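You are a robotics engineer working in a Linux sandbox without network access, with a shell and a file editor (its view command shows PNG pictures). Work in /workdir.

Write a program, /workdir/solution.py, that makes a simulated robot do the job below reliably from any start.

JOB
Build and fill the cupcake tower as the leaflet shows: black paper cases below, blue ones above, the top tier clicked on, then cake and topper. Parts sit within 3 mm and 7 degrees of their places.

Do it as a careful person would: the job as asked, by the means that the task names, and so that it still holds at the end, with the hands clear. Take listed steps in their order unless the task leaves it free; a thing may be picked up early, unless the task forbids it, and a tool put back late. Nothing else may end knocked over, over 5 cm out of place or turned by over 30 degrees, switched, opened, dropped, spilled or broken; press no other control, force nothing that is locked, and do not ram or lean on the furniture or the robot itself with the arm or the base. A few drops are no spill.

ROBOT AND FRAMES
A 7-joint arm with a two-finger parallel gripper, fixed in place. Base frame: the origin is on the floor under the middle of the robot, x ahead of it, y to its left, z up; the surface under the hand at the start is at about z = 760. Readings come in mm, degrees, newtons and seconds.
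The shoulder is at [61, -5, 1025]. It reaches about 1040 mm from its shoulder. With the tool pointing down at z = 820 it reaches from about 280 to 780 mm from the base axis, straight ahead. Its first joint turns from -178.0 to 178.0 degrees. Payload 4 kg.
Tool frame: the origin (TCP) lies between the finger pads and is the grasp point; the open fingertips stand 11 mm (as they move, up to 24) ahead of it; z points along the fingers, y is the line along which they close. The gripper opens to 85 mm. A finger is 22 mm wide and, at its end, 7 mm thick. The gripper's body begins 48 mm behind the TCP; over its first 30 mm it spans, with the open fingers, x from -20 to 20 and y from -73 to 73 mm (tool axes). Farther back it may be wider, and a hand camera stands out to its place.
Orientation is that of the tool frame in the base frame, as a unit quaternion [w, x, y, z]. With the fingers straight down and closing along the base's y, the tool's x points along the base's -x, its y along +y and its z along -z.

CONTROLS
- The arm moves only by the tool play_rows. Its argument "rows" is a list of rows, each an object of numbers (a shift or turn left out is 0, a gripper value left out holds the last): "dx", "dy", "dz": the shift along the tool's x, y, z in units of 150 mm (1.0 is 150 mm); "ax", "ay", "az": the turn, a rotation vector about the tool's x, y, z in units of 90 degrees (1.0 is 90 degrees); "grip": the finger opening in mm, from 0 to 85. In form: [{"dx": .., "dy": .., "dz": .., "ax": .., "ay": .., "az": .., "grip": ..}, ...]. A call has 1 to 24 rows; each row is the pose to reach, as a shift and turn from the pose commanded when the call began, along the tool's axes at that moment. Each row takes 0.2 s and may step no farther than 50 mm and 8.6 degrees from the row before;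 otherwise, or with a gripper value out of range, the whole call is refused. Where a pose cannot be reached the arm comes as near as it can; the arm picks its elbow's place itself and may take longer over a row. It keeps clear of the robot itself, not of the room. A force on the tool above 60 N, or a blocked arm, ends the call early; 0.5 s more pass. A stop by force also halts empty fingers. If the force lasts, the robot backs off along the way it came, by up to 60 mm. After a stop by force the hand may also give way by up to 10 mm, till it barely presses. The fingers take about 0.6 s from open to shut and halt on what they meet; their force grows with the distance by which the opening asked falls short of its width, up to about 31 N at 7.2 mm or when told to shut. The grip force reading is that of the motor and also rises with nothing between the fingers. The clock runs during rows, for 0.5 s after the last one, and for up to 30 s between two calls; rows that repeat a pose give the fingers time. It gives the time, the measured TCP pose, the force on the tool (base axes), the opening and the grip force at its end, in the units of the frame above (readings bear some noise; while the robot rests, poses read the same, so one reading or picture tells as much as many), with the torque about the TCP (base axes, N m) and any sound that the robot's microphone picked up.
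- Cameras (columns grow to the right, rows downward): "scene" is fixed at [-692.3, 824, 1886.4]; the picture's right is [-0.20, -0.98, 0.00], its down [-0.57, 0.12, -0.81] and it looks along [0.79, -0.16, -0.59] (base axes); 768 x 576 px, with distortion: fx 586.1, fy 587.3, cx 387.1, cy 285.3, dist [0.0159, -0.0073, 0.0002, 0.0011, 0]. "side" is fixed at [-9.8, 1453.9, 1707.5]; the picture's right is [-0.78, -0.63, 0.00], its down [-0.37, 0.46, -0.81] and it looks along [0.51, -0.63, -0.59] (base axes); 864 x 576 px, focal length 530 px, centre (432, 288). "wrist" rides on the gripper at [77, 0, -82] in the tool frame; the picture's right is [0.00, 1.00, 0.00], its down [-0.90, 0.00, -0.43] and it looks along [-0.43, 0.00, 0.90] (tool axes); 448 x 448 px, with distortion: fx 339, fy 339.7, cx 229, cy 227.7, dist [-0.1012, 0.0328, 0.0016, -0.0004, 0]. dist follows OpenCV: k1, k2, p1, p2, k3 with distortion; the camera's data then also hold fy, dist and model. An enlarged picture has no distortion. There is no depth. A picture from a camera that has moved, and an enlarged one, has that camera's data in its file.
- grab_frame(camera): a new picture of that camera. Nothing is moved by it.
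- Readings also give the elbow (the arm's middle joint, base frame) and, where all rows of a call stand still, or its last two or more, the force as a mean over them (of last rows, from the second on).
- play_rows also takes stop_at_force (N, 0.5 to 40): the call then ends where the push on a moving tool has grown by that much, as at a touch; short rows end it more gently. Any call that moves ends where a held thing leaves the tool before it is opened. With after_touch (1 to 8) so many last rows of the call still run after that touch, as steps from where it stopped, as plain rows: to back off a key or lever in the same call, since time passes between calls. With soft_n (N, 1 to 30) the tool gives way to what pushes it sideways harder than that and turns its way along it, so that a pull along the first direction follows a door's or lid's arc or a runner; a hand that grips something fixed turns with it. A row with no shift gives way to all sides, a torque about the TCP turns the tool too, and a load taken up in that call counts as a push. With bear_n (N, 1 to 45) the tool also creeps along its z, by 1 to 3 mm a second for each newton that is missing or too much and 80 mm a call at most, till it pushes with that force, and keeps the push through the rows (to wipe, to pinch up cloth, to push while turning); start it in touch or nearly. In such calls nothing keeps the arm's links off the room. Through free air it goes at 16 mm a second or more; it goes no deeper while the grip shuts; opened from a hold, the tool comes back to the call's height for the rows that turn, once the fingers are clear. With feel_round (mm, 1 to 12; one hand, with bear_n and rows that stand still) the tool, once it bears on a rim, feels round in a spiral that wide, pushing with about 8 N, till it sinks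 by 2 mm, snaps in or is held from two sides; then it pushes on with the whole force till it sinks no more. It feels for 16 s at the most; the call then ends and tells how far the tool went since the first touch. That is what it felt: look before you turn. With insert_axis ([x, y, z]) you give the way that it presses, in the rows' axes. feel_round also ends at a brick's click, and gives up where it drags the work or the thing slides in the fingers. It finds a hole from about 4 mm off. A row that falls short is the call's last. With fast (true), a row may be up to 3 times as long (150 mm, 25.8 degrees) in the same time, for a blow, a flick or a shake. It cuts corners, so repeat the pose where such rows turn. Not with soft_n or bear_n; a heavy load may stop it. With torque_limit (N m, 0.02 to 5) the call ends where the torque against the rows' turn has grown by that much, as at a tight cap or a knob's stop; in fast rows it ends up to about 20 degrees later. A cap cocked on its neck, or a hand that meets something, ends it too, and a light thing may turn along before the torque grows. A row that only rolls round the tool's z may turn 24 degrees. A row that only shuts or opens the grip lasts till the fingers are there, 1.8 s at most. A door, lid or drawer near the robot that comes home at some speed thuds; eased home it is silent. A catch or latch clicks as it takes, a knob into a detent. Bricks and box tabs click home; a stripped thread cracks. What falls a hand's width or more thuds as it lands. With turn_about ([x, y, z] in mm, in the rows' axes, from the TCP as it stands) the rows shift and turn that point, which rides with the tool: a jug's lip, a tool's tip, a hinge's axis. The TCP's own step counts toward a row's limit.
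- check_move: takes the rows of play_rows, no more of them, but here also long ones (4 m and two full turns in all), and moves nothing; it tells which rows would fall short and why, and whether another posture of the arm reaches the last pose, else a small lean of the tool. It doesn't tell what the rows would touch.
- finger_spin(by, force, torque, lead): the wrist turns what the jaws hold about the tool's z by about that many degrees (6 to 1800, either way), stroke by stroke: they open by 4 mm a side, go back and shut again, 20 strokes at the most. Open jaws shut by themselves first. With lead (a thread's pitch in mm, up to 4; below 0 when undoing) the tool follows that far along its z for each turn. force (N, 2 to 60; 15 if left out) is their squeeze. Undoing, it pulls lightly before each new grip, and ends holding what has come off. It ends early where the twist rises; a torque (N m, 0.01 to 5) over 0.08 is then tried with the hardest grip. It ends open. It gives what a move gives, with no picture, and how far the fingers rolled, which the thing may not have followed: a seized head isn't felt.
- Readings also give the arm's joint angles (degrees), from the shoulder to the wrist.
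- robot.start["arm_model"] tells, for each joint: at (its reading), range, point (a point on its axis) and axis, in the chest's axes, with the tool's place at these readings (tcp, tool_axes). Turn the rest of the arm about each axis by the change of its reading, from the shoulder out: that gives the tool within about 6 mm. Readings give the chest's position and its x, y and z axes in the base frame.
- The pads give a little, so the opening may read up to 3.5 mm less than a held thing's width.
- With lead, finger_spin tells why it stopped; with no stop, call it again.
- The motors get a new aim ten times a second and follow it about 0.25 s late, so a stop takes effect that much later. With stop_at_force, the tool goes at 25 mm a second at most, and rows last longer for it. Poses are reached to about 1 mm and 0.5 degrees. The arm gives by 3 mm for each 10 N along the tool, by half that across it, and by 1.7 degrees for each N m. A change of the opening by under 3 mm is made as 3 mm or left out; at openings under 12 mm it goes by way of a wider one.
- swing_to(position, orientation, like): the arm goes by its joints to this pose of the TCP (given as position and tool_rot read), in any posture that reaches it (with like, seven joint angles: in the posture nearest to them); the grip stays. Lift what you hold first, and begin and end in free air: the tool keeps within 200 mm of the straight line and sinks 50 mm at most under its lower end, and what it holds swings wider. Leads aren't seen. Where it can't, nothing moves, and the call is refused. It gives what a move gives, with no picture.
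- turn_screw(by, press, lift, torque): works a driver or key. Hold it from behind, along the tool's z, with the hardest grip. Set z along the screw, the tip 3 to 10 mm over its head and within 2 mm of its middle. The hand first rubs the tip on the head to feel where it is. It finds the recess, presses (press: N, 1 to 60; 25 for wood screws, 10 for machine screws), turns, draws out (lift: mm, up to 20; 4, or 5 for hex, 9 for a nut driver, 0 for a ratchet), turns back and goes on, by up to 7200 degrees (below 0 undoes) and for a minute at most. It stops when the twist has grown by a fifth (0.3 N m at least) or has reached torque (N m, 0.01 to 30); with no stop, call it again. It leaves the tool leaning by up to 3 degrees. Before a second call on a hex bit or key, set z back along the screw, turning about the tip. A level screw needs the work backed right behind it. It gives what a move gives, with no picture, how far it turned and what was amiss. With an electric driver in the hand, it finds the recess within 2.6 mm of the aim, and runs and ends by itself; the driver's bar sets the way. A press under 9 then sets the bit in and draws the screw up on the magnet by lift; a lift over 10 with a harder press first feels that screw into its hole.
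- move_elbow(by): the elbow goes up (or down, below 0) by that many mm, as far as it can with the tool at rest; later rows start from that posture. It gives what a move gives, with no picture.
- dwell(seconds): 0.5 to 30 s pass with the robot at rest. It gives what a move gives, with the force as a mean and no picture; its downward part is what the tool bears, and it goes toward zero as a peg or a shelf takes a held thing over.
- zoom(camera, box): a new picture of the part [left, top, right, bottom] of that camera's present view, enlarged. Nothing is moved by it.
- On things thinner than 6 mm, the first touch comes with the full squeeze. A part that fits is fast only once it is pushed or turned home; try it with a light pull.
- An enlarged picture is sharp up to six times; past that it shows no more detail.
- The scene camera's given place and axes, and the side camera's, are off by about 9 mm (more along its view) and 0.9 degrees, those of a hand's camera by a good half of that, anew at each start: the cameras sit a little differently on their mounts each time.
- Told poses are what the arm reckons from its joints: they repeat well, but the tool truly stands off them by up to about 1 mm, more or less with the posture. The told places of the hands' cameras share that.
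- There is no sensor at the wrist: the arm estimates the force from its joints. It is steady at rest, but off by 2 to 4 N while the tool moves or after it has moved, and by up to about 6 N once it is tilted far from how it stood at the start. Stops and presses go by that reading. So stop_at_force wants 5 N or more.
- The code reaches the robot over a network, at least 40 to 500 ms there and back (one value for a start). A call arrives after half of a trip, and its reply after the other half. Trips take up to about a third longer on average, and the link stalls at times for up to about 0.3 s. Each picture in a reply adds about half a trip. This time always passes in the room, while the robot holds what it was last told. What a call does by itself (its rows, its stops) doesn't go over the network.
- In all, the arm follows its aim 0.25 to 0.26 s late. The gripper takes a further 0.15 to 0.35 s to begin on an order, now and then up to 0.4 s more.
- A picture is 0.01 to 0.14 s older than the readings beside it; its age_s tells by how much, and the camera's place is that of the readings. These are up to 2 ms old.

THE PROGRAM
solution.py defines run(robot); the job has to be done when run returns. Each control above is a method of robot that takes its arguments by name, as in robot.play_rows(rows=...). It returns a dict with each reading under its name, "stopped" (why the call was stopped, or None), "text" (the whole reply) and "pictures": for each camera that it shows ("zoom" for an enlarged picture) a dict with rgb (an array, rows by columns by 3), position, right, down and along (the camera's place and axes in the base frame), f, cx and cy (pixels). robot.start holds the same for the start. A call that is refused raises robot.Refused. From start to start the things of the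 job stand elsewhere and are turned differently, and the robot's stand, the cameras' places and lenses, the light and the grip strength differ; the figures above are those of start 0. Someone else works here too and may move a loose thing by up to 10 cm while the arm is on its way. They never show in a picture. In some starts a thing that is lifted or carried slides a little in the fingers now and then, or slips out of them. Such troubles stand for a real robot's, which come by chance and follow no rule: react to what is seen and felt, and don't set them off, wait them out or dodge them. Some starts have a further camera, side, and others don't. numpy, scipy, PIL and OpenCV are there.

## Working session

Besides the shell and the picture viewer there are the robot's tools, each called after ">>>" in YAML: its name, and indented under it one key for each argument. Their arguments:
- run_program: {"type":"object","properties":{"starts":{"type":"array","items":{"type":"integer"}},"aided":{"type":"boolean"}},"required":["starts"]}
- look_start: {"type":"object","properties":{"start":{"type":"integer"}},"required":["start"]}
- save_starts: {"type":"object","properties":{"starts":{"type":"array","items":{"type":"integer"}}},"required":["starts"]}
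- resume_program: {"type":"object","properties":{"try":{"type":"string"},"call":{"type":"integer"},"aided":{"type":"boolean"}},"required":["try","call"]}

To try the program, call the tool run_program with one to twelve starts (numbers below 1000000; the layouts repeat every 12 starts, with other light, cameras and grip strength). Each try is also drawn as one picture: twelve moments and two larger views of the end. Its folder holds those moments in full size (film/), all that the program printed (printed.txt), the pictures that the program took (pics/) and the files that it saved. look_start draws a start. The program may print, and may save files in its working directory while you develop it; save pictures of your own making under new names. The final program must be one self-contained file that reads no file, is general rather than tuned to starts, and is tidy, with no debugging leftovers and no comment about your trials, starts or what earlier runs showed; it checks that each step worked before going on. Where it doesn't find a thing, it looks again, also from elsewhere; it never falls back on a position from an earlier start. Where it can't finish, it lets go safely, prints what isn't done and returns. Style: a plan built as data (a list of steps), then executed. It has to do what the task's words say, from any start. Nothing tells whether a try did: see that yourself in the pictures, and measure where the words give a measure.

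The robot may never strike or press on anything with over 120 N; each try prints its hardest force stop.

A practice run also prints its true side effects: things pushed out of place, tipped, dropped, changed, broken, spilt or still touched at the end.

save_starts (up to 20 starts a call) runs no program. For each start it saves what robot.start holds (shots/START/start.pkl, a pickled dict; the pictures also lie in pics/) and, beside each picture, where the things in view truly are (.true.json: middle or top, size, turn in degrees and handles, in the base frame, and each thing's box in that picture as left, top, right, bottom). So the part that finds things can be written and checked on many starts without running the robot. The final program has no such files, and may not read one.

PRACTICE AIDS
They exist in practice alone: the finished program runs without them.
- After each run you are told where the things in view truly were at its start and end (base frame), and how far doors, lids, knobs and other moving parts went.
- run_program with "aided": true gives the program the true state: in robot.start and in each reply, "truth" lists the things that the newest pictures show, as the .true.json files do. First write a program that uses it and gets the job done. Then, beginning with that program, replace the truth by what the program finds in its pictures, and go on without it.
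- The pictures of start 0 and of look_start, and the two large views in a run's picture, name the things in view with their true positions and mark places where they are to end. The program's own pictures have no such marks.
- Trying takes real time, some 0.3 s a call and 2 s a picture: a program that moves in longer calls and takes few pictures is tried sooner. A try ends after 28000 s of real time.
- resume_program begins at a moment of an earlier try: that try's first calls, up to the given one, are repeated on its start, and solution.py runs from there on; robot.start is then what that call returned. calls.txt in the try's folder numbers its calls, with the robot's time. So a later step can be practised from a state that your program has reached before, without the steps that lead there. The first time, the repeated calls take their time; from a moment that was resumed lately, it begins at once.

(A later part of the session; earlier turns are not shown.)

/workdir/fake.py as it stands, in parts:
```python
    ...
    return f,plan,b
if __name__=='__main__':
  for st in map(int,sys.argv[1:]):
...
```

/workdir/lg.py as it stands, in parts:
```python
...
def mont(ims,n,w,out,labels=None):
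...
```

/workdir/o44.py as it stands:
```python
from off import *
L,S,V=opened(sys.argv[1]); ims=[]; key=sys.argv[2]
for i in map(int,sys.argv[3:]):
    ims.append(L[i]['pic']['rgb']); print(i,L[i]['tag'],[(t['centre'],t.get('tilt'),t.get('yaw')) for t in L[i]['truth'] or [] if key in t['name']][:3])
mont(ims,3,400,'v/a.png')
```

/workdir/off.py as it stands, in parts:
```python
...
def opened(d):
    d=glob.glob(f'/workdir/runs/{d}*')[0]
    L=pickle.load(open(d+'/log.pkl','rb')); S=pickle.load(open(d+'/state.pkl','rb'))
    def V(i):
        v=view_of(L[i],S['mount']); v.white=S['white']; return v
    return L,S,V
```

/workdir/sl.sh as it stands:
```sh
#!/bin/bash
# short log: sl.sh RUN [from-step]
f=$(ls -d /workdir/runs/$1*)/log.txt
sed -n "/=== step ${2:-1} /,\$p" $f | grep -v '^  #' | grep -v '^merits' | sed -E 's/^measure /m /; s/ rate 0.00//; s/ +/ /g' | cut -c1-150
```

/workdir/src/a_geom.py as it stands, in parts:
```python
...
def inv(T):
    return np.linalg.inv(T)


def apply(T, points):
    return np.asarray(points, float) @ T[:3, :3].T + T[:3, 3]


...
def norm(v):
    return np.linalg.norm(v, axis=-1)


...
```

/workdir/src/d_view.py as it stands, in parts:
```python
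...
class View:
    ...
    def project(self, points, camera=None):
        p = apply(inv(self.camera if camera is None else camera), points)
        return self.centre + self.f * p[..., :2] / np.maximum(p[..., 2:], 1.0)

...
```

```bash
cd /workdir; export OMP_NUM_THREADS=1 OPENBLAS_NUM_THREADS=1; python3 o44.py 036_start63 chocolate 154 156 157 172 173 194; cp v/a.png v/a63.png; ./sl.sh 036_start64 13 | sed -n '1,/=== step 14/p' | head -24; grep -n 'pic' runs/036_start64/log.txt | awk -F'#' '{split($2,a," "); if(a[1]>437 && a[1]<570 && a[4]!="survey") printf "%s:%s:%s ", a[1],a[3],a[4]}'; echo;  ./sl.sh 036_start66 13 | sed -n '1,/=== step 14/p' | tail -24; grep -n 'pic' runs/036_start66/log.txt | awk -F'#' '{split($2,a," "); if(a[1]>398 && a[1]<541 && a[4]!="survey") printf "%s:%s:%s ", a[1],a[3],a[4]}'
```

```text
154 recover [([312.0, 530.0, 807.0], 0, -43.0), ([384.0, 551.0, 807.0], 0, -43.0), ([421.0, 425.0, 807.0], 0, -43.0)]
156 recover [([312.0, 530.0, 807.0], 0, -43.0), ([384.0, 551.0, 807.0], 0, -43.0), ([421.0, 425.0, 807.0], 0, -43.0)]
157 recover [([312.0, 530.0, 807.0], 0, -43.0), ([384.0, 551.0, 807.0], 0, -43.0), ([421.0, 425.0, 807.0], 0, -43.0)]
172 recover [([312.0, 530.0, 807.0], 0, -43.0), ([384.0, 551.0, 807.0], 0, -43.0), ([421.0, 425.0, 807.0], 0, -43.0)]
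173 recover [([312.0, 530.0, 807.0], 0, -43.0), ([384.0, 551.0, 807.0], 0, -43.0), ([421.0, 425.0, 807.0], 0, -43.0)]
194 recover [([312.0, 530.0, 807.0], 0, -43.0), ([384.0, 551.0, 807.0], 0, -43.0), ([421.0, 425.0, 807.0], 0, -43.0)]
=== step 13 cupcake in a blue case call 437
TROUBLE no cupcake in a blue case is to be seen
m middle tier [464. 449.4 858.3] y44.0 t0.1 d [0.4 0.1 0. ] [0.1 0.1 0.1] met 0.86 rate 0.48
m a blue case [514.9 448.2 861.3] y12.7 t4.9 d [-1.2 -0.3 -2. ] [ 3.9 3.2 58.8] met 0.24 rate 0.22
m a blue case [514.3 449. 861.1] y14.7 t8.1 d [-1.8 0.4 -2.2] [ 6.3 5.7 60.6] met 0.23 rate 0.25
m a blue case [889.1 230. 786.1] y-78.5 t77.9 d [-0.6 0.2 -0.4] [ 0.2 -0.2 -1.1] met 0.29 rate 0.77
m a blue case [887. 227.5 784.9] y-72.4 t76.1 d [-2.8 -2.3 -1.6] [-1.1 -2.3 -2.1] met 0.29 rate 0.75
TROUBLE the cupcake in a blue case can't be reached
m middle tier [463.9 449.5 857.9] y44.2 t0.2 d [-0.2 0.1 -0.4] [0.1 0. 0.1] met 0.87 rate 0.47
m a blue case [516. 447.9 860.9] y5.3 t1.2 d [ 0.1 -0.9 -2.1] [-1. 0.6 51.6] met 0.27 rate 0.20
m a blue case [514.3 448. 863. ] y6.0 t8.3 d [-1.6 -0.8 0.1] [ 4.7 7.2 52.1] met 0.22 rate 0.26
m a blue case [890.2 193.4 766.3] y17.9 t61.2 d [ 2.8 2.8 -3.9] [ 2.8 -7.1 -2.1] met 0.41 rate 0.79
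m a blue case [889. 193.6 766. ] y16.1 t57.6 d [ 1.7 3. -4.3] [ 2.4 -10.9 -1.1] met 0.49 rate 0.82
TROUBLE the cupcake in a blue case can't be reached
m middle tier [464. 449.6 858.1] y44.1 t0.2 d [0.1 0.1 0.1] [ 0. -0. -0.1] met 0.85 rate 0.47
m a blue case [515.6 447.8 861.8] y4.7 t2.8 d [-0.5 -0.9 -1.2] [ 0.9 2.8 51. ] met 0.23 rate 0.22
m a blue case [514.5 447.6 863.3] y5.6 t8.2 d [-1.5 -1.2 0.3] [ 4. 7.4 51.7] met 0.22 rate 0.26
m a blue case [890.3 192.8 764.4] y17.3 t57.6 d [-0.2 3.3 -0.1] [ 2.2 -1.1 -2.9] met 0.46 rate 0.83
m a blue case [889.2 193.3 765.3] y16.5 t57.4 d [-1.2 3.8 0.8] [ 2. -1.3 -3.2] met 0.47 rate 0.82
TROUBLE the cupcake in a blue case can't be reached
FAILED the cupcake in a blue case can't be reached
=== step 14 top tier call 568
441:121:recover 444:122:recover 448:123:recover 450:124:recover 474:135:recover 478:136:recover 482:137:recover 484:138:recover 530:157:recover 533:158:recover 538:159:recover 541:160:recover 
load a blue case [-23.8 0.1 25.3] y122.8 t129.7 d [-17.7 -0. -10.4] [ -0. -40. 0.] met 0.00
load a blue case [19.1 -0.8 24.3] y124.3 t132.8 d [ 25.1 -0.9 -11.4] [ 1.6 57.5 -0.1] met 0.10
load a blue case [-28.2 0.2 18.8] y109.1 t110.3 d [-22.2 0.1 -16.9] [ -0. -59.4 -0.1] met 0.19
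m middle tier [347.7 477.3 858. ] y58.1 t0.2 d [-0.3 -0.1 -0.1] [-0.1 0.2 -0. ] met 0.89 rate 0.49
m a blue case [398.4 488.6 863.3] y10.1 t2.7 d [-0. -0.5 0.3] [ 1.4 3.2 131.9] met 0.22 rate 0.33
m a blue case [398.1 488.4 862.7] y9.6 t4.2 d [-0.3 -0.7 -0.3] [ 1.8 5. 131.4] met 0.24 rate 0.33
m a blue case [782.9 226.4 765.6] y20.5 t66.8 d [ 0.6 0.8 -4.4] [ 2.3 -6.8 -0.8] met 0.35 rate 0.79
m a blue case [782.8 226.3 765.6] y23.0 t66.6 d [ 0.6 0.7 -4.4] [ 3.1 -6.7 0.1] met 0.36 rate 0.79
TROUBLE the cupcake in a blue case can't be reached
m middle tier [347.7 477.1 858.2] y58.2 t0.2 d [-0. -0.1 0.2] [-0.1 0.1 0.1] met 0.91 rate 0.51
m a blue case [398.5 488.3 863.6] y9.2 t2.6 d [ 0.1 -0.7 0.4] [ 1.2 3. 131. ] met 0.20 rate 0.33
m a blue case [398.2 488.7 862.1] y11.6 t3.5 d [-0.2 -0.3 -1.1] [ 1.4 4.2 133.4] met 0.23 rate 0.32
m a blue case [784.8 227.7 762.6] y20.3 t64.7 d [-1. 1.4 0.3] [ 1.7 0.9 -3.5] met 0.44 rate 0.77
m a blue case [784.4 228. 763.1] y21.7 t64.7 d [-1.4 1.7 0.8] [ 2.2 1. -3.2] met 0.45 rate 0.77
TROUBLE the cupcake in a blue case can't be reached
m middle tier [347.5 477. 858.3] y58.2 t0.4 d [-0.2 -0.2 0.1] [-0.1 0.2 0.1] met 0.87 rate 0.50
m a blue case [399.3 488.3 864. ] y10.4 t2.2 d [ 1.1 -0.6 0.7] [ -0.6 2.7 132.2] met 0.24 rate 0.33
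m a blue case [399.3 487.9 863.9] y8.9 t3.2 d [ 1.1 -1. 0.6] [ -1.5 3.7 130.6] met 0.23 rate 0.33
m a blue case [-233.2 796.6 769. ] y5.8 t0.0 d [0. 0. 0.] [-0. 0. 0.] met 0.00 rate 0.09
m a blue case [-233.5 796.5 769.2] y5.8 t0.2 d [-0.3 -0.1 0.2] [-0.2 0. 0. ] met 0.00 rate 0.09
m a blue case [-232.6 795. 767.2] y5.8 t0.5 d [ 0.7 -1.6 -1.8] [-0.4 -0.2 0. ] met 0.03 rate 0.09
TROUBLE the cupcake in a blue case is no longer where it was
FAILED the cupcake in a blue case is no longer where it was
=== step 14 top tier call 541
402:110:hover 413:111:load 414:112:load 418:113:recover 421:114:recover 425:115:recover 427:116:recover 470:135:recover 473:136:recover 478:137:recover 480:138:recover 509:149:recover 512:150:recover 516:151:recover 518:152:recover 539:161:hover 
```

View /workdir/v/a63.png

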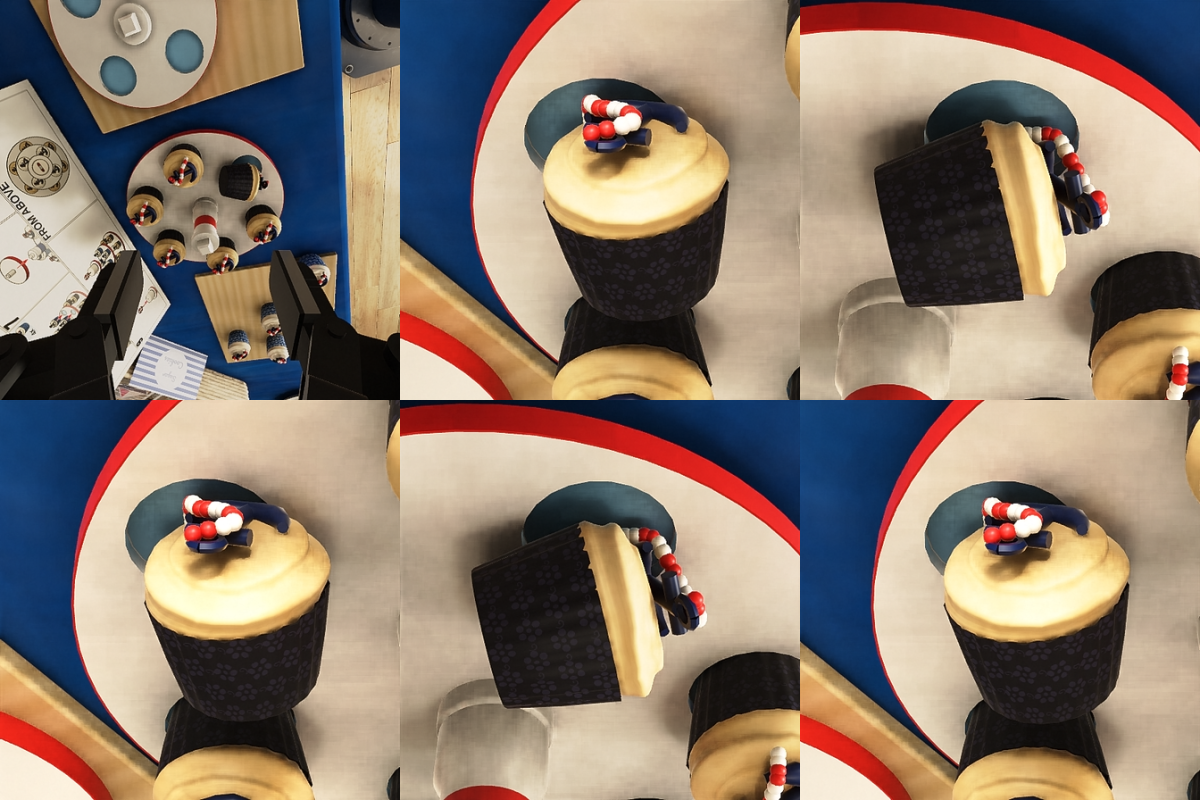

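```bash
cd /workdir; export OMP_NUM_THREADS=1 OPENBLAS_NUM_THREADS=1; cat > o60.py <<'E'
from off import *
def crop(run,p,idx):
    L,S,V=opened(run); o=[]
    print('table frame',apply(inv(S['table']),np.array(p)).round())
    for i in idx:
        v=V(i); c=v.project(np.array([p],float))[0]; h=int(v.f*110/norm(v.eye-p))
        if 0<c[0]<v.rgb.shape[1] and 0<c[1]<v.rgb.shape[0]:
            m=np.pad(v.rgb,((h,h),(h,h),(0,0))); m=np.ascontiguousarray(m[int(c[1]):int(c[1])+2*h,int(c[0]):int(c[0])+2*h]); cv2.putText(m,str(i),(5,25),0,.9,(0,255,0),2); o.append(m)
    return o
if __name__=='__main__':
    a=crop('036_start64',[420,573,785],range(121,135))[:8]; b=crop('036_start66',[302,599,781],range(113,135))[:8]
    mont(a+b,4,280,'v/a.png')
E
python3 o60.py; cat src/f_find.py
```

```text
table frame [-123.  -83.   25.]
table frame [-126.  -98.   21.]
# ---------------------------------------------------------------- finding the parts

def rate(views, kind, stance, places, ring=True, samples=17):
    """How well a part fits the colours of the views, from 0 to 1, with its middle over each of the places.

    stance: its pose with the middle over the origin. ring: the table should show all round it.
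    """
    hits, counts = np.zeros((2, len(places), len(PAINT)))
    middles = places + apply(stance, Z * kind.height / 2)
    steps = np.linspace(-1, 1, samples) * (kind.size + 6)
    square = np.stack(np.meshgrid(steps, steps), -1).reshape(-1, 2)
    for view in views:
        pixels = view.project(middles)
        depth = apply(inv(view.camera), middles)[:, 2]
        shown = np.flatnonzero(view.shows(pixels) & (depth > 60) & (view.f * kind.size / depth > 22))
        tiles = np.floor(pixels[shown] / (.2 * view.f)) @ [1, 1000]
        for tile in np.unique(tiles):
            group = shown[tiles == tile]
            model = group[norm(pixels[group] - pixels[group].mean(axis=0)).argmin()]
            offsets = square * view.f / depth[model] * norm(middles[model] - view.eye) / depth[model]
            colour = cast(kind.lathes, pose(places[model]) @ stance, view.eye, view.rays(pixels[model] + offsets))[1]
            near = cv2.dilate(np.uint8(colour != BACKGROUND).reshape(samples, -1), np.ones((1 + 2 * ring,) * 2)).ravel() > 0
            used = near & (colour != UNKNOWN) & (colour != SHADE)
            index = view.index(pixels[group, None] + offsets[used])
            sort = np.eye(len(PAINT))[colour[used]]
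            counts[group] += view.open[index] @ sort
            hits[group] += view.open[index] * (view.likeness[(*index, colour[used])] / 255) @ sort
    weight = counts / (counts + 4 + .06 * counts.sum(axis=1, keepdims=True))
    score = np.exp(np.sum(weight * np.log(.02 + hits / np.maximum(counts, 1)), 1) / np.maximum(weight.sum(axis=1), 1e-6))
    return score * (counts.sum(axis=1) > 25)


def stances(kind, upright):
    """The ways in which a part may rest with its middle over the origin."""
    if upright:
        return [spin(yaw) for yaw in kind.yaws]
    ways = [spin(yaw) @ pose(Z * height, Y * tilt) @ spin(roll)
            for tilt, height, roll in kind.rests for yaw in range(0, 360, 20 if tilt > 45 else 45)]
    return [pose(apply(way, Z * kind.height / 2) * [-1, -1, 0]) @ way for way in ways]


def guesses(views, kind, places, upright, most):
    """The likeliest poses of a part over the places."""
    ways = stances(kind, upright)
    if ways:
        places = places[share(views, places + apply(ways[0], Z * kind.height * (.7 if upright else .5)), UNKNOWN) > .6]
    if not ways or not len(places):
        return []
    scores = np.array([rate(views, kind, way, places) for way in ways])
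    best, found = scores.max(axis=0), []
    while len(found) < most and best.max() > .42:
        i = best.argmax()
        found.append(pose(places[i]) @ ways[scores[:, i].argmax()])
        best[norm(places - places[i]) < .8 * kind.size] = 0
    return found


def refine(views, kind, T, others, slack=(6, 6, 5, 6, 6, 10), reaches=(9, 5, 2.5, 1.2)):
    """A part's pose, fitted to the nearest views, and how sure that is, from 0 to 1."""
    middle = apply(T, Z * kind.height / 2)
    if len(views) > 2:
        views = sorted((view for view in views if view.shows(view.project(middle))), key=lambda view: norm(view.eye - middle))[:4]
    others = [other for other in others if norm(other.middle - middle) < other.kind.size + kind.size + 40]
    return fit(views, kind, T, placed(T, middle), np.array(slack) * [1, 1, 1, 1, 1, kind.shows_turn], reaches, others)[:2]


def overlap(a, b):
    return min(a.distance(b.hull()).min(), b.distance(a.hull()).min()) < -6 or norm(a.middle - b.middle) < 20


def find(views, wanted, places, known, earlier=()):
    """Looks for so many parts of each kind: where they were earlier, then standing upright, then resting otherwise."""
    found, maybe = [], []
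    for upright, needed in ((None, .58), (True, .62), (False, .35)):
        missing = wanted - Counter(thing.kind for thing in found)
        for thing in known + found:
            places = places[thing.distance(places + Z * 15) > 5]
        for kind, count in missing.items():
            poses = ([thing.pose for thing in earlier if thing.kind is kind] if upright is None else
                     guesses(views, kind, places, upright, count + 5))
            swung = [nudged(T, pose(Thing(kind, T).middle), np.r_[0, 0, 0, Z * turn])
                     for T in poses if tilt_of(T) > 45 and kind.soft for turn in (25, -25)]
            for T in poses + swung + [twin for T in poses for twin in kind.twins_of(T)]:
                T, met = refine(views, kind, T, known + found)
                alike = rate(views, kind, T, np.zeros((1, 3)))[0]
                if alike > .55 and met > 0:
                    maybe.append((met * alike ** 2, met, Thing(kind, T)))
        for _, met, thing in sorted(maybe, key=lambda entry: -entry[0]):
            if met > needed and missing[thing.kind] and not any(overlap(thing, other) for other in known + found):
                found.append(thing)
                missing[thing.kind] -= 1
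    return found


def peg_scores(views, T, yaws):
    """How strongly the edges of a square peg that stands at T show, for each turn of it."""
    half, top = PEG_SIDE / 2, PEG_HEIGHT
    s = np.linspace(-.8, .8, 9)[:, None]
    # each edge: its middle, half its length, and the normals of the two faces that meet there
    edges = [((half - 1.5, 0, top), Y * (half - 1.5), Z, X + Z), ((half, 0, top - 1.5), Y * half, X + Z, X),
             ((half, 0, 0), Y * half, X, X), ((half, half, top / 2 - .8), Z * (top / 2 - .8), X, Y)]
    scores = np.zeros(len(yaws))
    for view in views:
        scale = view.f / norm(view.eye - T[:3, 3])
        grey = np.log(cv2.GaussianBlur(view.rgb.mean(axis=2), (0, 0), max(.15 * scale, .7)) + 20)
        for i, yaw in enumerate(yaws):
            for side in range(4):
                S = T @ spin(yaw + 90 * side)
                eye = apply(inv(S), view.eye)
                for middle, run, *faces in edges:
                    line = view.project(apply(S, middle + s * run))
                    if max(unit(eye - middle) @ face for face in faces) > .05 and view.shows(line).all():
                        normal = unit(line[-1] - line[0])[::-1] * [1, -1]
                        band = line[:, None] + np.linspace(-.75, .75, 7)[:, None] * scale * normal
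                        profile = map_coordinates(grey, [band[..., 1], band[..., 0]], order=1)
                        step = np.abs(np.median(profile[:, 2:] - profile[:, :-2], axis=0)).max()
                        scores[i] += np.sqrt(step) * norm(line[-1] - line[0]) / scale
    return scores


def leaflet_foot(views, centre):
    """The table's frame, from the straight edge between cloth and paper behind the bottom tier; and how clear that is."""
    def step(along, normal, at):
        points = at + along
        return share(views, points - 4 * normal, CLOTH) * share(views, points + 4 * normal, WHITE)

    angles, distances = bearing(centre) + np.arange(-80, 80), np.arange(110, 300, 2.0)
    normals = heading(angles)[:, None, None]
    scores = step(np.cross(normals, Z) * np.arange(-130, 131, 10)[:, None], normals,
                  centre + normals * distances[:, None, None]).mean(axis=2)
    i, j = np.unravel_index(gaussian_filter1d(scores, 1).argmax(), scores.shape)
    table = pose(centre + heading(angles[i]) * distances[j], Z * (angles[i] - 90))
    aside = np.arange(-360, 361, 4.0)
    paper = step(aside[:, None] * table[:3, 0], table[:3, 1], table[:3, 3]) - .3
    middle = aside[np.convolve(paper, np.ones(int(LEAFLET_WIDTH / 4)), "same").argmax()]
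    return table @ pose(X * middle), scores[i, j]
```

View /workdir/v/a.png

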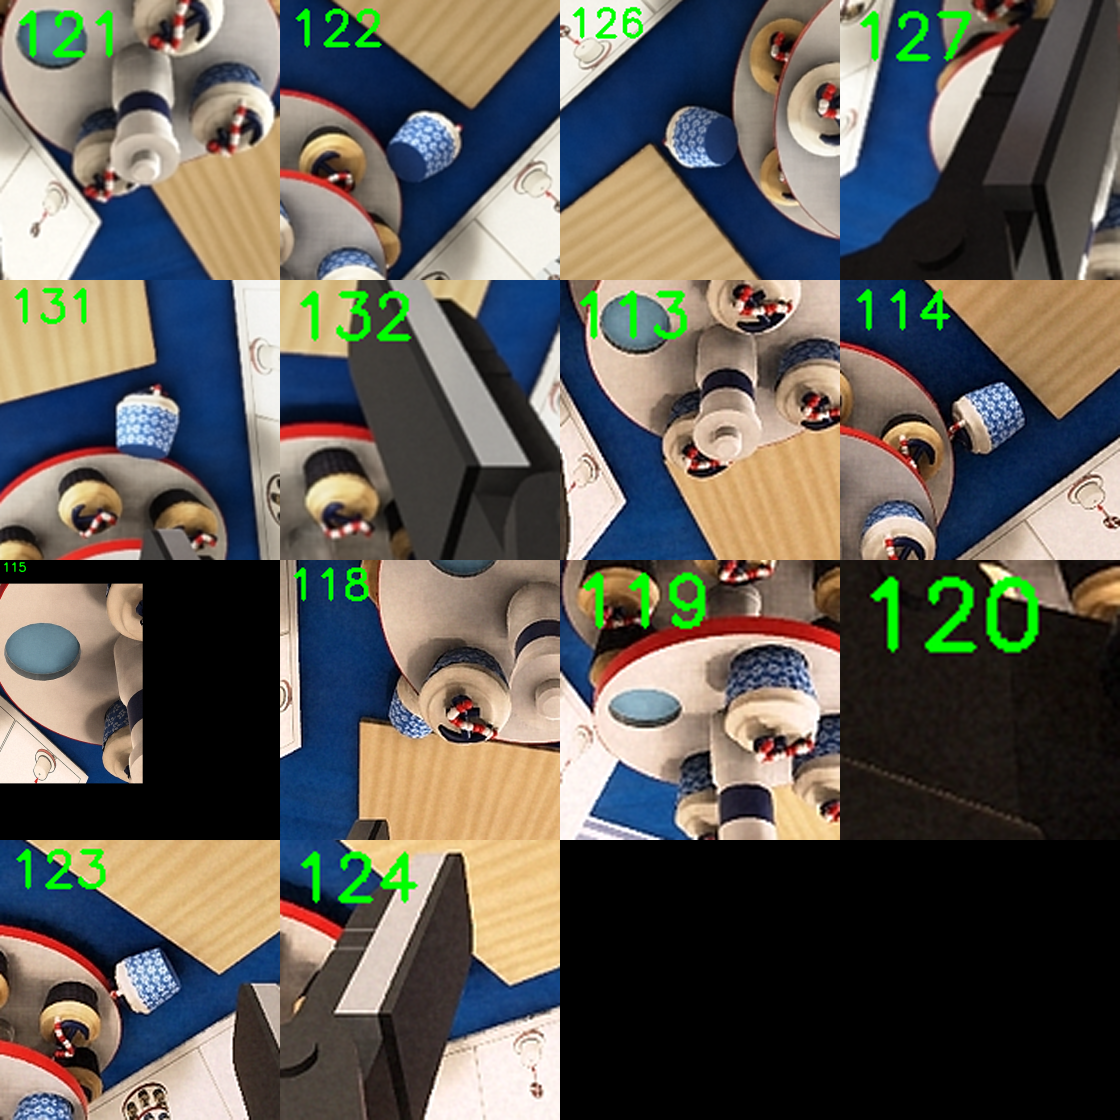

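```bash
cd /workdir; cat src/a_geom.py src/b_shape.py src/c_kinds.py
```

```text
import copy
import itertools
from collections import Counter
from dataclasses import dataclass, field, replace
from functools import cached_property

import cv2
import numpy as np
from scipy.ndimage import distance_transform_edt, gaussian_filter1d, map_coordinates
from scipy.spatial.transform import Rotation

# ---------------------------------------------------------------- poses (4 x 4; mm, degrees)

X, Y, Z = np.eye(3)


def pose(at=(0, 0, 0), turn=(0, 0, 0)):
    """A pose from a place and a rotation vector."""
    T = np.eye(4)
    T[:3, :3] = Rotation.from_rotvec(np.asarray(turn, float), degrees=True).as_matrix()
    T[:3, 3] = at
    return T


def spin(angle):
    return pose(turn=Z * angle)


def placed(T, at):
    """The orientation of T at another place."""
    T = T.copy()
    T[:3, 3] = at
    return T


def raised(T, height):
    return placed(T, T[:3, 3] + Z * height)


def inv(T):
    return np.linalg.inv(T)


def apply(T, points):
    return np.asarray(points, float) @ T[:3, :3].T + T[:3, 3]


def turn_of(T):
    return Rotation.from_matrix(T[:3, :3]).as_rotvec(degrees=True)


def mended(T):
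    """The true pose that is nearest to a slightly skewed one."""
    return pose(T[:3, 3], turn_of(T))


def norm(v):
    return np.linalg.norm(v, axis=-1)


def unit(v):
    return v / np.maximum(norm(v), 1e-9)[..., None]


def angle_between(a, b):
    return np.degrees(2 * np.arctan2(norm(unit(a) - unit(b)), norm(unit(a) + unit(b))))


def tilt_of(T):
    return angle_between(T[:3, 2], Z)


def bearing(v):
    return np.degrees(np.arctan2(v[1], v[0]))


def heading(angle):
    angle = np.radians(angle)
    return np.stack([np.cos(angle), np.sin(angle), np.zeros_like(angle)], -1)


def wrap(angle, period=360.0):
    return (angle + period / 2) % period - period / 2


def aligned(T, axis):
    """T turned the shortest way, in place, so that its z lies along the axis."""
    turn = unit(np.cross(T[:3, 2], axis) + 1e-9 * T[:3, 0]) * angle_between(T[:3, 2], axis)
    return placed(pose(turn=turn) @ T, T[:3, 3])


def around(centre, radius, step):
    """Places on a level grid within the radius."""
    steps = np.arange(-(radius // step), radius // step + 1) * step
    offsets = np.stack(np.meshgrid(steps, steps, 0), -1).reshape(-1, 3)
    return centre + offsets[norm(offsets) <= radius]


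def outside(*gaps):
    """Distance to a body from the distances to its square-set faces."""
    gaps = np.stack(gaps)
    return np.sqrt(np.sum(np.maximum(gaps, 0) ** 2, 0)) + np.minimum(gaps.max(0), 0)


# ---------------------------------------------------------------- shapes

WHITE, RED, SKY, NAVY, BLACK, TAN, FLORAL, SHADE, BACKGROUND, CLOTH, UNKNOWN, TRIM = range(12)
PAINT = np.array([(225, 220, 215), (205, 35, 35), (130, 180, 210), (25, 30, 75), (35, 30, 35), (270, 225, 155),
                  (95, 125, 180), (150, 145, 140), (110, 120, 125), (15, 100, 240), (0, 0, 0), (0, 0, 0)], float)
PAINT = np.c_[PAINT, 130 * (np.arange(len(PAINT)) == FLORAL)]       # red, green, blue and how patterned it is


class Lathe:
    """A turned surface: corners (radius, height, colour of the stretch that follows), about the z of a frame.

    holes: (x, y, radius) of what is cut out. stripes: the width in degrees of four red stripes.
    """

    def __init__(self, corners, frame=np.eye(4), holes=(), stripes=0.0):
        corners = np.array(corners, float)
        self.corners, self.colours = corners[:, :2], corners[:-1, 2].astype(int)
        self.frame, self.into = frame, inv(frame)
        self.holes, self.stripes = holes, stripes

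    def cast(self, eye, rays):
        """Distance to the first hit of each ray, and the colour there."""
        o, d = apply(self.into, eye), (rays @ self.into[:3, :3].T)[:, None, :]
        start, step = self.corners[:-1], np.diff(self.corners, axis=0)
        nr, nz = unit(step)[:, 1], -unit(step)[:, 0]
        level = nr * start[:, 0] + nz * start[:, 1]
        rest = level - nz * o[2]
        a = nr ** 2 * (d[..., 0] ** 2 + d[..., 1] ** 2) - (nz * d[..., 2]) ** 2
        b = nr ** 2 * (o[0] * d[..., 0] + o[1] * d[..., 1]) + rest * nz * d[..., 2]
        c = nr ** 2 * (o[0] ** 2 + o[1] ** 2) - rest ** 2
        root = np.sqrt(np.maximum(b * b - a * c, 0))
        t = np.stack([-b - root, -b + root]) / np.where(np.abs(a) < 1e-12, 1e-12, a)
        x, y, z = (o[k] + t * d[..., k] for k in range(3))
        r = np.hypot(x, y)
        share = ((r - start[:, 0]) * step[:, 0] + (z - start[:, 1]) * step[:, 1]) / norm(step) ** 2
        hit = (t > 0) & (share >= 0) & (share <= 1) & (np.abs(nr * r + nz * z - level) < 1e-2)
        for hx, hy, radius in self.holes:
            hit &= np.hypot(x - hx, y - hy) > radius
        t = np.where(hit, t, np.inf).min(axis=0)
        depth, colour = t.min(axis=1), self.colours[t.argmin(axis=1)]
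        if self.stripes:
            p = o + np.where(np.isfinite(depth), depth, 0)[:, None] * d[:, 0]
            colour = np.where(np.abs(wrap(bearing(p.T), 90)) < self.stripes / 2, RED, colour)
        return depth, colour

    def edges(self, eye, spacing):
        """Where edges may show from the eye: rows of (place along the profile, azimuth, runs round the axis)."""
        o, rows = apply(self.into, eye), []
        for i, (r, z) in enumerate(self.corners):
            count = int(min(2 * np.pi * r / spacing, 120))
            rows += [(i, 2 * np.pi * k / count, 1) for k in range(count)]
        for i, (start, step) in enumerate(zip(self.corners, np.diff(self.corners, axis=0))):
            if abs(step[1]) > 1e-6:
                reach = (start[0] + step[0] / step[1] * (o[2] - start[1])) / max(np.hypot(o[0], o[1]), 1e-6)
                count = int(round(norm(step) / spacing)) * (abs(reach) < 1)
                rows += [(i + (k + .5) / count, np.arctan2(o[1], o[0]) + side * np.arccos(reach), 0)
                         for k in range(count) for side in (-1, 1)]
            if self.stripes:
                rows += [(i + .5, np.radians(90 * k + side * self.stripes / 2), 0) for k in range(4) for side in (-1, 1)]
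        return np.array(rows).reshape(-1, 3)

    def points(self, along, azimuth):
        r, z = (np.interp(along, np.arange(len(self.corners)), column) for column in self.corners.T)
        return apply(self.frame, np.stack([r * np.cos(azimuth), r * np.sin(azimuth), z], -1))


def cast(lathes, T, eye, rays):
    """First hits of rays on a shape that stands at T."""
    depth, colour = np.full(len(rays), np.inf), np.full(len(rays), BACKGROUND)
    eye, rays = apply(inv(T), eye), rays @ inv(T)[:3, :3].T
    for lathe in lathes:
        d, c = lathe.cast(eye, rays)
        depth, colour = np.minimum(d, depth), np.where(d < depth, c, colour)
    return depth, colour


# ---------------------------------------------------------------- the parts (origin under the middle, z up)

WELL_RADIUS, WELL_DEPTH, PEG_SIDE, PEG_HEIGHT = 19.4, 5.0, 14.0, 12.0


@dataclass
class Hold:
    """Where the fingers take a part."""
    height: float
    width: float
    dip: float              # how far the fingertips reach past that height
    squeeze: float = 0.0    # the opening that is asked for
    sides: tuple = None     # the turns about its axis from which it can be taken; None: any
    rolls: tuple = (0,)     # a ring between the fingers can roll, and can be taken rolled by so much
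    shifts: tuple = (0,)    # how far from the middle of the fingers it may be taken


@dataclass(eq=False)
class Kind:
    name: str
    lathes: list            # how it looks
    solids: list            # the room it takes: cylinders (radius, from height, to height)
    holds: tuple = ()       # the best one first
    rests: tuple = ()       # how else than upright it may rest: (tilt, height of the origin, turn about its axis)
    yaws: tuple = (0,)      # the turns about its axis at which its outline differs
    beads: list = None      # red spots on top, which show how it is turned
    soft: bool = False
    twins: tuple = ()       # other poses in which it looks much the same

    @property
    def shows_turn(self):
        return len(self.yaws) > 1 or self.beads is not None

    @property
    def height(self):
        return max(top for _, _, top in self.solids)

    @property
    def size(self):
        return np.hypot(max(radius for radius, _, _ in self.solids), self.height / 2)

    def twins_of(self, T):
        """The other poses that a lying part could be mistaken to have."""
        return [T @ twin for twin in self.twins if tilt_of(T) > 45 and tilt_of(T @ twin) < 110]


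@dataclass(eq=False)
class Thing:
    kind: Kind
    pose: np.ndarray
    seated: bool = False

    @property
    def middle(self):
        return apply(self.pose, Z * self.kind.height / 2)

    def distance(self, points):
        """How far the points are outside it."""
        p = apply(inv(self.pose), points)
        r = np.hypot(p[..., 0], p[..., 1])
        return np.min([outside(r - radius, np.abs(p[..., 2] - (low + high) / 2) - (high - low) / 2)
                       for radius, low, high in self.kind.solids], axis=0)

    def hull(self, margin=0.0):
        """Points all over it."""
        return apply(self.pose, [r * heading(a) + Z * z for radius, low, high in self.kind.solids
                                 for r in np.arange(radius + margin, 0, -22) for z in (low, (low + high) / 2, high + margin)
                                 for a in np.linspace(0, 360, max(6, int(r / 2.5)), endpoint=False)])


def wells(count, radius, first):
    return [radius * heading(first + 360 / count * k) for k in range(count)]


def square_peg(height):
    return [(10, height, UNKNOWN), (10, height + PEG_HEIGHT, UNKNOWN), (0, height + PEG_HEIGHT, UNKNOWN)]


def plate(radius, low, high):
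    return [(0, low, SHADE), (radius, low, RED), (radius, high, RED), (radius - .45, high, WHITE)]


def tier(radius, top, hub, places):
    body = plate(radius, top - 10, top) + [(16.5, top, UNKNOWN), (16.5, hub, UNKNOWN)] + square_peg(hub)
    well = [(0, top - WELL_DEPTH, SKY), (WELL_RADIUS, top - WELL_DEPTH, SHADE), (WELL_RADIUS, top, SHADE)]
    return [Lathe(body, holes=[(x, y, WELL_RADIUS) for x, y, _ in places])] + [Lathe(well, pose(p)) for p in places]


def pillar(name, band, peg):
    body = [(0, 0, SHADE), (16, 0, WHITE), (16, 16, WHITE), (13.5, 20.5, WHITE), (13.5, 26.1, band),
            (13.5, 42.1, WHITE), (13.5, 51.8, WHITE), (16, 56, WHITE), (16, 62.2, WHITE)]
    return Kind(name, [Lathe(body + peg)], [(16, 0, 62), (10, 62, peg[-1][1])], [Hold(59, 32, 19)], [(90, 16, 0)],
                twins=[pose(Z * 68.2, X * 180)])


def cupcake(name, case, icing):
    paper = [(0, .5, case), (17.95, .5, case), (22.35, 28.4, icing), (0, 28.4, icing)]
    swirl = [(20, -3, icing), (22.5, 2.3, icing), (21.2, 5.2, icing), (16.7, 10.5, UNKNOWN), (17, 17, UNKNOWN),
             (12, 20, TRIM), (0, 20, TRIM)]
    rope = np.array([(-3.3, 3.65, 50.05), (1, 11.65, 50), (6.5, -2.1, 47.5), (13.3, -8.7, 43.5)])
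    return Kind(name, [Lathe(paper), Lathe(swirl, pose((-.75, 0, 30), (5, -.8, 0)))], [(23, 0, 40), (19, 40, 55)],
                [Hold(30, 45, 16, 40.7)], [(81, 17.5, 0)], beads=rope, soft=True)


def life_ring():
    tube = [(13 + 5 * x, 4.05 * y, WHITE) for x, y, _ in heading(np.arange(10, 371, 20))]
    stick = [(0, 0, WHITE), (2, 0, WHITE), (2, 5, UNKNOWN), (2, 18, WHITE), (2, 33, WHITE)]       # partly in a stand
    return [Lathe(tube, pose(Z * 50, X * 90) @ spin(45), stripes=40), Lathe(stick)]


BOTTOM_WELLS, MIDDLE_WELLS = wells(6, 76.1, 0), wells(4, 52.1, 45)
BOTTOM = Kind("bottom tier", tier(104.65, 28, 36, BOTTOM_WELLS), [(105, 0, 28), (16, 28, 36), (10, 36, 48)], yaws=range(0, 60, 12))
MIDDLE = Kind("middle tier", tier(78.6, 10, 24, MIDDLE_WELLS), [(79, 0, 10), (16, 10, 24), (10, 24, 36)],
              [Hold(19, 32, 6)], yaws=range(0, 90, 15))
TOP = Kind("top tier", [Lathe(plate(42.5, 12, 20) + [(6.4, 20, WHITE), (6.4, 38, WHITE), (4.4, 40, WHITE), (0, 40, WHITE)])],
           [(16, 0, 12), (43, 12, 20), (6.4, 20, 40)], [Hold(33, 13, 10)], [(25, 0, 0)])
RED_PILLAR = pillar("red banded pillar", RED, square_peg(62.2))
BLUE_PILLAR = pillar("blue banded pillar", NAVY, [(6.6, 62.2, WHITE), (6.6, 69, WHITE), (4.6, 71.2, WHITE), (0, 71.2, WHITE)])
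CHOCOLATE = cupcake("cupcake in a black case", BLACK, TAN)
VANILLA = cupcake("cupcake in a blue case", FLORAL, WHITE)
CAKE = Kind("cake", [Lathe([(0, 0, SHADE), (27.55, 0, UNKNOWN), (29.5, 1.5, UNKNOWN), (28.9, 2.6, SHADE), (27.55, 3.9, WHITE),
                            (27.55, 39, WHITE), (26, 42.5, WHITE), (23, 44, WHITE), (2.55, 44, BLACK), (0, 44, BLACK)])],
            [(28.5, 0, 44)], [Hold(26, 55, 16, 49.5)], [(14, 3, 0), (90, 27.5, 0)], soft=True)
TOPPER = Kind("topper", life_ring(), [(2, 0, 32), (18, 32, 68)],
              [Hold(50, 8.3, 14, 3, (0, 180)), Hold(50, 36, 8, 31, (90, 270), (0, 15, -15)),
               Hold(50, 36, 2, 31, (90, 270), (0, 15, -15, 30, -30, 45, -45), (0, 9, -9))],
              [(88, 3, 90), (76, 4, 0)], range(0, 180, 22),
              twins=[pose(Z * 50, Y * turn) @ pose(-Z * 50) for turn in (90, 180, 270)])
```

```bash
cd /workdir; cat src/d_view.py src/e_fit.py
```

```text
# ---------------------------------------------------------------- pictures

class View:
    """An enlarged (so undistorted) picture with its camera."""

    def __init__(self, picture, mount=np.eye(4), hidden=(), white=None, blur=4.0):
        self.told = np.eye(4)
        axes = np.array([picture[k] for k in ("right", "down", "along")], float).T
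        self.told[:3, :3], self.told[:3, 3] = Rotation.from_matrix(axes).as_matrix(), picture["position"]
        self.camera = self.told @ mount
        self.f, self.centre = picture["f"], np.array([picture["cx"], picture["cy"]]) - .5
        self.rgb = np.ascontiguousarray(picture["rgb"])
        self.white, self.blur = self.palest() if white is None else white, blur
        self.open = np.zeros(self.rgb.shape[:2], np.uint8)
        self.open[3:-3, 3:-3] = 1
        for corners in hidden:
            self.open[self.covered(corners)] = 0

    def covered(self, corners):
        """The pixels on which the convex body with these corners lies."""
        hull = cv2.convexHull(np.int32(np.clip(self.project(corners), -2e4, 2e4)))
        return cv2.fillConvexPoly(np.zeros(self.open.shape, np.uint8), hull, 1) > 0

    @property
    def eye(self):
        return self.camera[:3, 3]

    def project(self, points, camera=None):
        p = apply(inv(self.camera if camera is None else camera), points)
        return self.centre + self.f * p[..., :2] / np.maximum(p[..., 2:], 1.0)

    def rays(self, pixels):
        d = (pixels - self.centre) / self.f
        return unit(np.concatenate([d, np.ones_like(d[..., :1])], -1)) @ self.camera[:3, :3].T

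    def index(self, pixels):
        h, w = self.open.shape
        return np.clip(pixels[..., 1] + .5, 0, h - 1).astype(int), np.clip(pixels[..., 0] + .5, 0, w - 1).astype(int)

    def shows(self, pixels):
        return self.open[self.index(pixels)] > 0

    def colours(self, pixels):
        where = [pixels[..., 1], pixels[..., 0]]
        return np.stack([map_coordinates(self.rgb[..., k], where, np.float32, order=1, mode="nearest")
                         for k in range(3)], -1)

    def palest(self):
        """The colour cast, from the palest pixels that aren't burnt out."""
        rgb = self.rgb[::3, ::3].reshape(-1, 3)
        rgb = rgb[rgb.max(axis=1) < 250]
        white = rgb[rgb.min(axis=1) >= np.percentile(rgb.min(axis=1), 90)].mean(axis=0) + 1
        return white / white.max()

    @cached_property
    def likeness(self):
        """For each pixel and each colour of the shapes, how alike they are (0 to 255); also for cloth and wood."""
        r, g, b = np.moveaxis(cv2.GaussianBlur(self.rgb, (0, 0), .9) / self.white.astype(np.float32) + 12, -1, 0)
        light = np.maximum(np.maximum(r, g), b)
        warm, green = (r - b) / light, (g - (r + b) / 2) / light

        def ramp(value, none, full):
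            return np.clip((value - none) / (full - none), 0, 1)

        def near(mask):
            return ramp(cv2.GaussianBlur(mask, (0, 0), self.blur), 0, .12)

        like = {WHITE: ramp(warm, -.3, -.15) * ramp(warm, .33, .2) * ramp(light, 85, 125) * ramp(green, -.15, -.07),
                RED: ramp(green, -.04, -.13) * ramp(warm, .1, .3),
                SKY: ramp(warm, -.65, -.55) * ramp(warm, -.12, -.22) * ramp(green, -.04, -.01) * ramp(light, 80, 115),
                NAVY: ramp(light, 165, 115) * ramp(warm, .3, .15) * ramp(green, 0, -.04),
                BLACK: ramp(light, 135, 90) * ramp(warm, -.45, -.15),
                FLORAL: ramp(warm, -.72, -.58) * ramp(warm, .12, -.05) * ramp(light, 40, 65),
                TAN: ramp(warm, .17, .3) * ramp(green, -.13, -.06) * ramp(light, 65, 95),
                CLOTH: ramp(warm, -.45, -.6)}
        like[BACKGROUND] = np.maximum(like[CLOTH], like[TAN])
        like[UNKNOWN] = near(ramp(like[BACKGROUND], .5, .2))
        like[TRIM] = near(like[RED]) * near(ramp(light, 125, 85) * (1 - like[RED]) * (1 - like[CLOTH]))
        return np.stack([np.uint8(255 * like.get(colour, 0 * light)) for colour in range(len(PAINT))], -1)


def share(views, points, colour):
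    """How much the points look like the colour, as a mean over the views that show them."""
    total, count = np.zeros((2, *points.shape[:-1]))
    for view in views:
        index = view.index(view.project(points))
        total += view.open[index] * (view.likeness[(*index, colour)] / 255)
        count += view.open[index]
    return total / np.maximum(count, 1)


def trace(view, lathes, T, others, pixels):
    """What the model shows at the pixels: distance to the shape, and colour; UNKNOWN where others are in front."""
    rays = view.rays(pixels)
    depth, colour = cast(lathes, T, view.eye, rays)
    own = np.isfinite(depth)
    nearest = depth
    for other in others:
        d, c = cast(other.kind.lathes, other.pose, view.eye, rays)
        colour, own = np.where(d < nearest, c, colour), own & (d >= nearest)
        nearest = np.minimum(d, nearest)
    return nearest, np.where(view.shows(pixels), colour, UNKNOWN), own


def open_edges(view, lathes, T, others, spacing):
    """The edges of a shape at T that nothing hides: points on the shape, pixels, normals, pixels per mm."""
    eye = apply(inv(T), view.eye)
    rows = [lathe.edges(eye, spacing) for lathe in lathes]
    points = np.vstack([lathe.points(e[:, 0], e[:, 1]) for lathe, e in zip(lathes, rows)])
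    onward = np.vstack([lathe.points(e[:, 0] + .01 * (1 - e[:, 2]), e[:, 1] + .01 * e[:, 2])
                        for lathe, e in zip(lathes, rows)])
    pixels = view.project(apply(T, points))
    normals = unit(view.project(apply(T, onward)) - pixels)[:, ::-1] * [1, -1]
    distance = norm(apply(T, points) - view.eye)
    scale = (view.f / distance)[:, None]
    keep = view.shows(pixels) & (trace(view, lathes, T, others, pixels)[0] > distance - 1.5)
    for other in others:
        keep &= other.distance(apply(T, points)) > -2
    return points[keep], pixels[keep], normals[keep], scale[keep]


def sharpness(views, kind, T):
    """How well a shape's edges show by light and shade alone, as they do on a ground of its own colour."""
    steps = []
    for view in views:
        _, pixels, normals, scale = open_edges(view, kind.lathes, T, (), 1.0)
        lines = pixels[:, None] + np.linspace(-1, 1, 9)[:, None] * (scale * normals)[:, None]
        grey = np.log(view.colours(lines).mean(axis=2) + 20)
        steps.append(np.abs(grey[:, 2:] - grey[:, :-2]).max(axis=1))
    return np.minimum(np.concatenate(steps), .1).mean()


def outline(view, lathes, T, others=(), spacing=2.0):
    """The edges at which a shape at T should show a step in colour: as open_edges, with those steps."""
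    points, pixels, normals, scale = open_edges(view, lathes, T, others, spacing)
    (a, far_a), (b, far_b) = ([trace(view, lathes, T, others, pixels + side * gap * scale * normals)[1]
                               for gap in (.06, .8)] for side in (1, -1))
    for side, colours in ((1, (a, far_a)), (-1, (b, far_b))):
        beyond = view.likeness[view.index(pixels + side * (spacing + 1) * scale * normals)]
        ground = np.select([beyond[:, CLOTH] > 128, beyond[:, WHITE] > 200], [CLOTH, WHITE], BACKGROUND)
        for colour in colours:
            colour[:] = np.where(colour == BACKGROUND, ground, colour)
    near_step, far_step = PAINT[a] - PAINT[b], PAINT[far_a] - PAINT[far_b]
    wood_step = np.subtract(*(PAINT[np.where(colour == BACKGROUND, TAN, colour)] for colour in (a, b)))
    steps = np.stack([unit(near_step + far_step), .7 * unit(wood_step)], 1)     # wood may be brighter than a shaded part
    lit = np.maximum(*(view.colours(pixels + side * scale * normals).max(axis=1) for side in (1, -1))) > 40
    good = lit & (np.max([a, b, far_a, far_b], axis=0) < UNKNOWN) & (np.minimum(norm(near_step), norm(far_step)) > 70)
    good &= (angle_between(near_step, far_step) < 42) & ((np.minimum(a, b) != SKY) | (np.maximum(a, b) != FLORAL))
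    return points[good], pixels[good], normals[good], steps[good], scale[good, 0]


def find_edges(view, pixels, normals, steps, scale, reach):
    """Searches across each expected edge; gives the offset (pixels) and the strength of the best step in colour."""
    half = max(reach * np.median(scale), 2.5)
    pitch = max(half / 16, .5)
    offsets = np.arange(-int(half / pitch) - 6, int(half / pitch) + 7) * pitch
    along = normals[:, ::-1] * [1, -1] * np.maximum(.5 * scale, 1)[:, None]
    lines = pixels[:, None] + offsets[:, None] * normals[:, None]
    patterned = steps[:, 0, 3] != 0
    most = 4 if patterned.any() else 1
    band = np.array([view.colours(lines + k * along[:, None]) for k in range(-most, most + 1)])
    profile = np.dstack([band[most - 1:most + 2].mean(axis=0), 2.5 * band[..., 0].std(axis=0)])
    profile[patterned, :, :3] = band[:, patterned].mean(axis=0)
    width = max(1.0, 1.5 * pitch) / pitch
    slope = gaussian_filter1d(np.einsum("nkc,nsc->snk", profile, steps), width, order=1, mode="nearest").max(axis=0) * width * 2.5
    peaks = (slope >= np.roll(slope, 1, 1)) & (slope >= np.roll(slope, -1, 1)) & (np.abs(offsets) <= half)
    rated = np.where(peaks & view.shows(lines), np.minimum(slope, 90 + .2 * slope), 0) * np.exp(-(offsets / half) ** 2)
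    best, n = np.clip(rated.argmax(axis=1), 1, len(offsets) - 2), np.arange(len(pixels))
    low, mid, high = slope[n, best - 1], slope[n, best], slope[n, best + 1]
    shift = np.clip(.5 * (high - low) / np.maximum(2 * mid - low - high, 1e-6), -1, 1)
    return offsets[best] + shift * pitch, np.where(rated[n, best] > 0, mid, 0)


def match_edges(view, kind, T, others, reach):
    """Points of the shape, the pixels at which they are found, the normals, pixels per mm, and which were found."""
    spacing = np.clip(reach * .6, 2.5 * norm(T[:3, 3] - view.eye) / view.f, kind.size / 8)
    points, pixels, normals, steps, scale = outline(view, kind.lathes, T, others, spacing)
    offset, strength = find_edges(view, pixels, normals, steps, scale, reach) if len(points) else (scale, scale)
    return points, pixels + offset[:, None] * normals, normals, scale, strength > 16


def match_beads(view, kind, T):
    """The same for the beads; each counts as several edge points along both axes of the picture."""
    eye = apply(inv(T), view.eye)
    whole = view.shows(view.project(apply(T, around(kind.beads[:, None], 3, 3)))).all(axis=1)
    beads = kind.beads[whole & (unit(eye - kind.beads)[:, 2] > .55)]
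    pixels, scale = view.project(apply(T, beads)), view.f / norm(eye - beads)
    disc = around(np.zeros(3), 3.9, .3)[:, :2] * scale[:, None, None]
    for _ in range(5):
        red = view.likeness[(*view.index(pixels[:, None] + disc), RED)] / 255
        pixels = pixels + np.sum(disc * red[..., None], axis=1) / (red.sum(axis=1)[:, None] + 1)
    rows = np.repeat(np.arange(len(beads)), 8)
    return beads[rows], pixels[rows], np.eye(2)[np.arange(len(rows)) % 2], scale[rows], red.mean(axis=1)[rows] > .1


def bead_turn(views, kind, T, reach):
    """The turn about its axis with which a shape's beads show best, the shape being up to so far from T."""
    yaws, shifts = np.arange(0, 360, 5), around(np.zeros(3), min(reach, 6), 1.2)
    points = np.array([apply(T @ spin(yaw), kind.beads + shifts[:, None]) for yaw in yaws])
    scores = np.max(share(views, points, RED).mean(axis=2) - .02 * norm(shifts), axis=1)
    scores = gaussian_filter1d(scores, 1, mode="wrap")
    return yaws[scores.argmax()] * (scores.max() > scores[0] + .1)


def nudged(T, frame, change):
    """T shifted and turned by six numbers along the axes, and about the origin, of a frame."""
    return frame @ pose(change[:3], change[3:6]) @ inv(frame) @ T


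def fit(views, kind, T, frame, slack, reaches, others=(), mount=None):
    """Moves a shape until its edges meet those in the views.

    slack: how far each of the six numbers of the change is expected to go. With a mount, the camera's place
    on the hand is fitted too. Gives the pose, the share of the expected edges that were met (not a number
    if the shape is hidden), and the mount.
    """
    slack = np.r_[slack, [8, 8, 12, 1, 1, 1] if mount is not None else []]
    free, change, met = slack > 0, np.zeros(len(slack)), 0.0

    def spread(values):
        full = np.zeros(len(slack))
        full[free] = values * slack[free]
        return full

    def camera(view, change):
        return view.camera if mount is None else view.told @ mount @ pose(change[6:9], change[9:])

    for reach in reaches:
        matches = []
        if kind.beads is not None and 1 < reach < 6:
            T = T @ spin(bead_turn(views, kind, nudged(T, frame, change), reach))
        for view in views:
            view.camera = camera(view, change)
            matches.append((view, *match_edges(view, kind, nudged(T, frame, change), others, reach)))
            if kind.beads is not None and reach < 6:
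                matches.append((view, *match_beads(view, kind, nudged(T, frame, change))))
        seen = np.concatenate([[], *(m[-1] for m in matches)]) > 0
        if seen.sum() < 6:
            met = 0.0 if len(seen) > 12 else np.nan
            continue

        def misses(values):
            change = spread(values)
            S = nudged(T, frame, change)
            return np.concatenate([np.sum((view.project(apply(S, points), camera(view, change)) - found) * normals, 1) / scale
                                   for view, points, found, normals, scale, _ in matches])

        values, noise = change[free] / slack[free], max(reach / 4, .2)
        for _ in range(5):
            miss = misses(values)
            J = np.stack([(misses(values + 1e-3 * e) - miss) * 1e3 for e in np.eye(len(values))], 1)
            weight = seen / (1 + (miss / noise) ** 2) / (3 * noise) ** 2
            values = values - np.linalg.solve(J.T * weight @ J + np.eye(len(values)), J.T * weight @ miss + values)
        change = spread(values)
        tolerance = np.concatenate([.45 + .6 / m[4] for m in matches])
        met = np.mean(seen & (np.abs(misses(values)) < tolerance))
    if mount is not None:
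        for view in views:
            view.camera = camera(view, change)
        mount = mount @ pose(change[6:9], change[9:])
    return nudged(T, frame, change), met, mount
```

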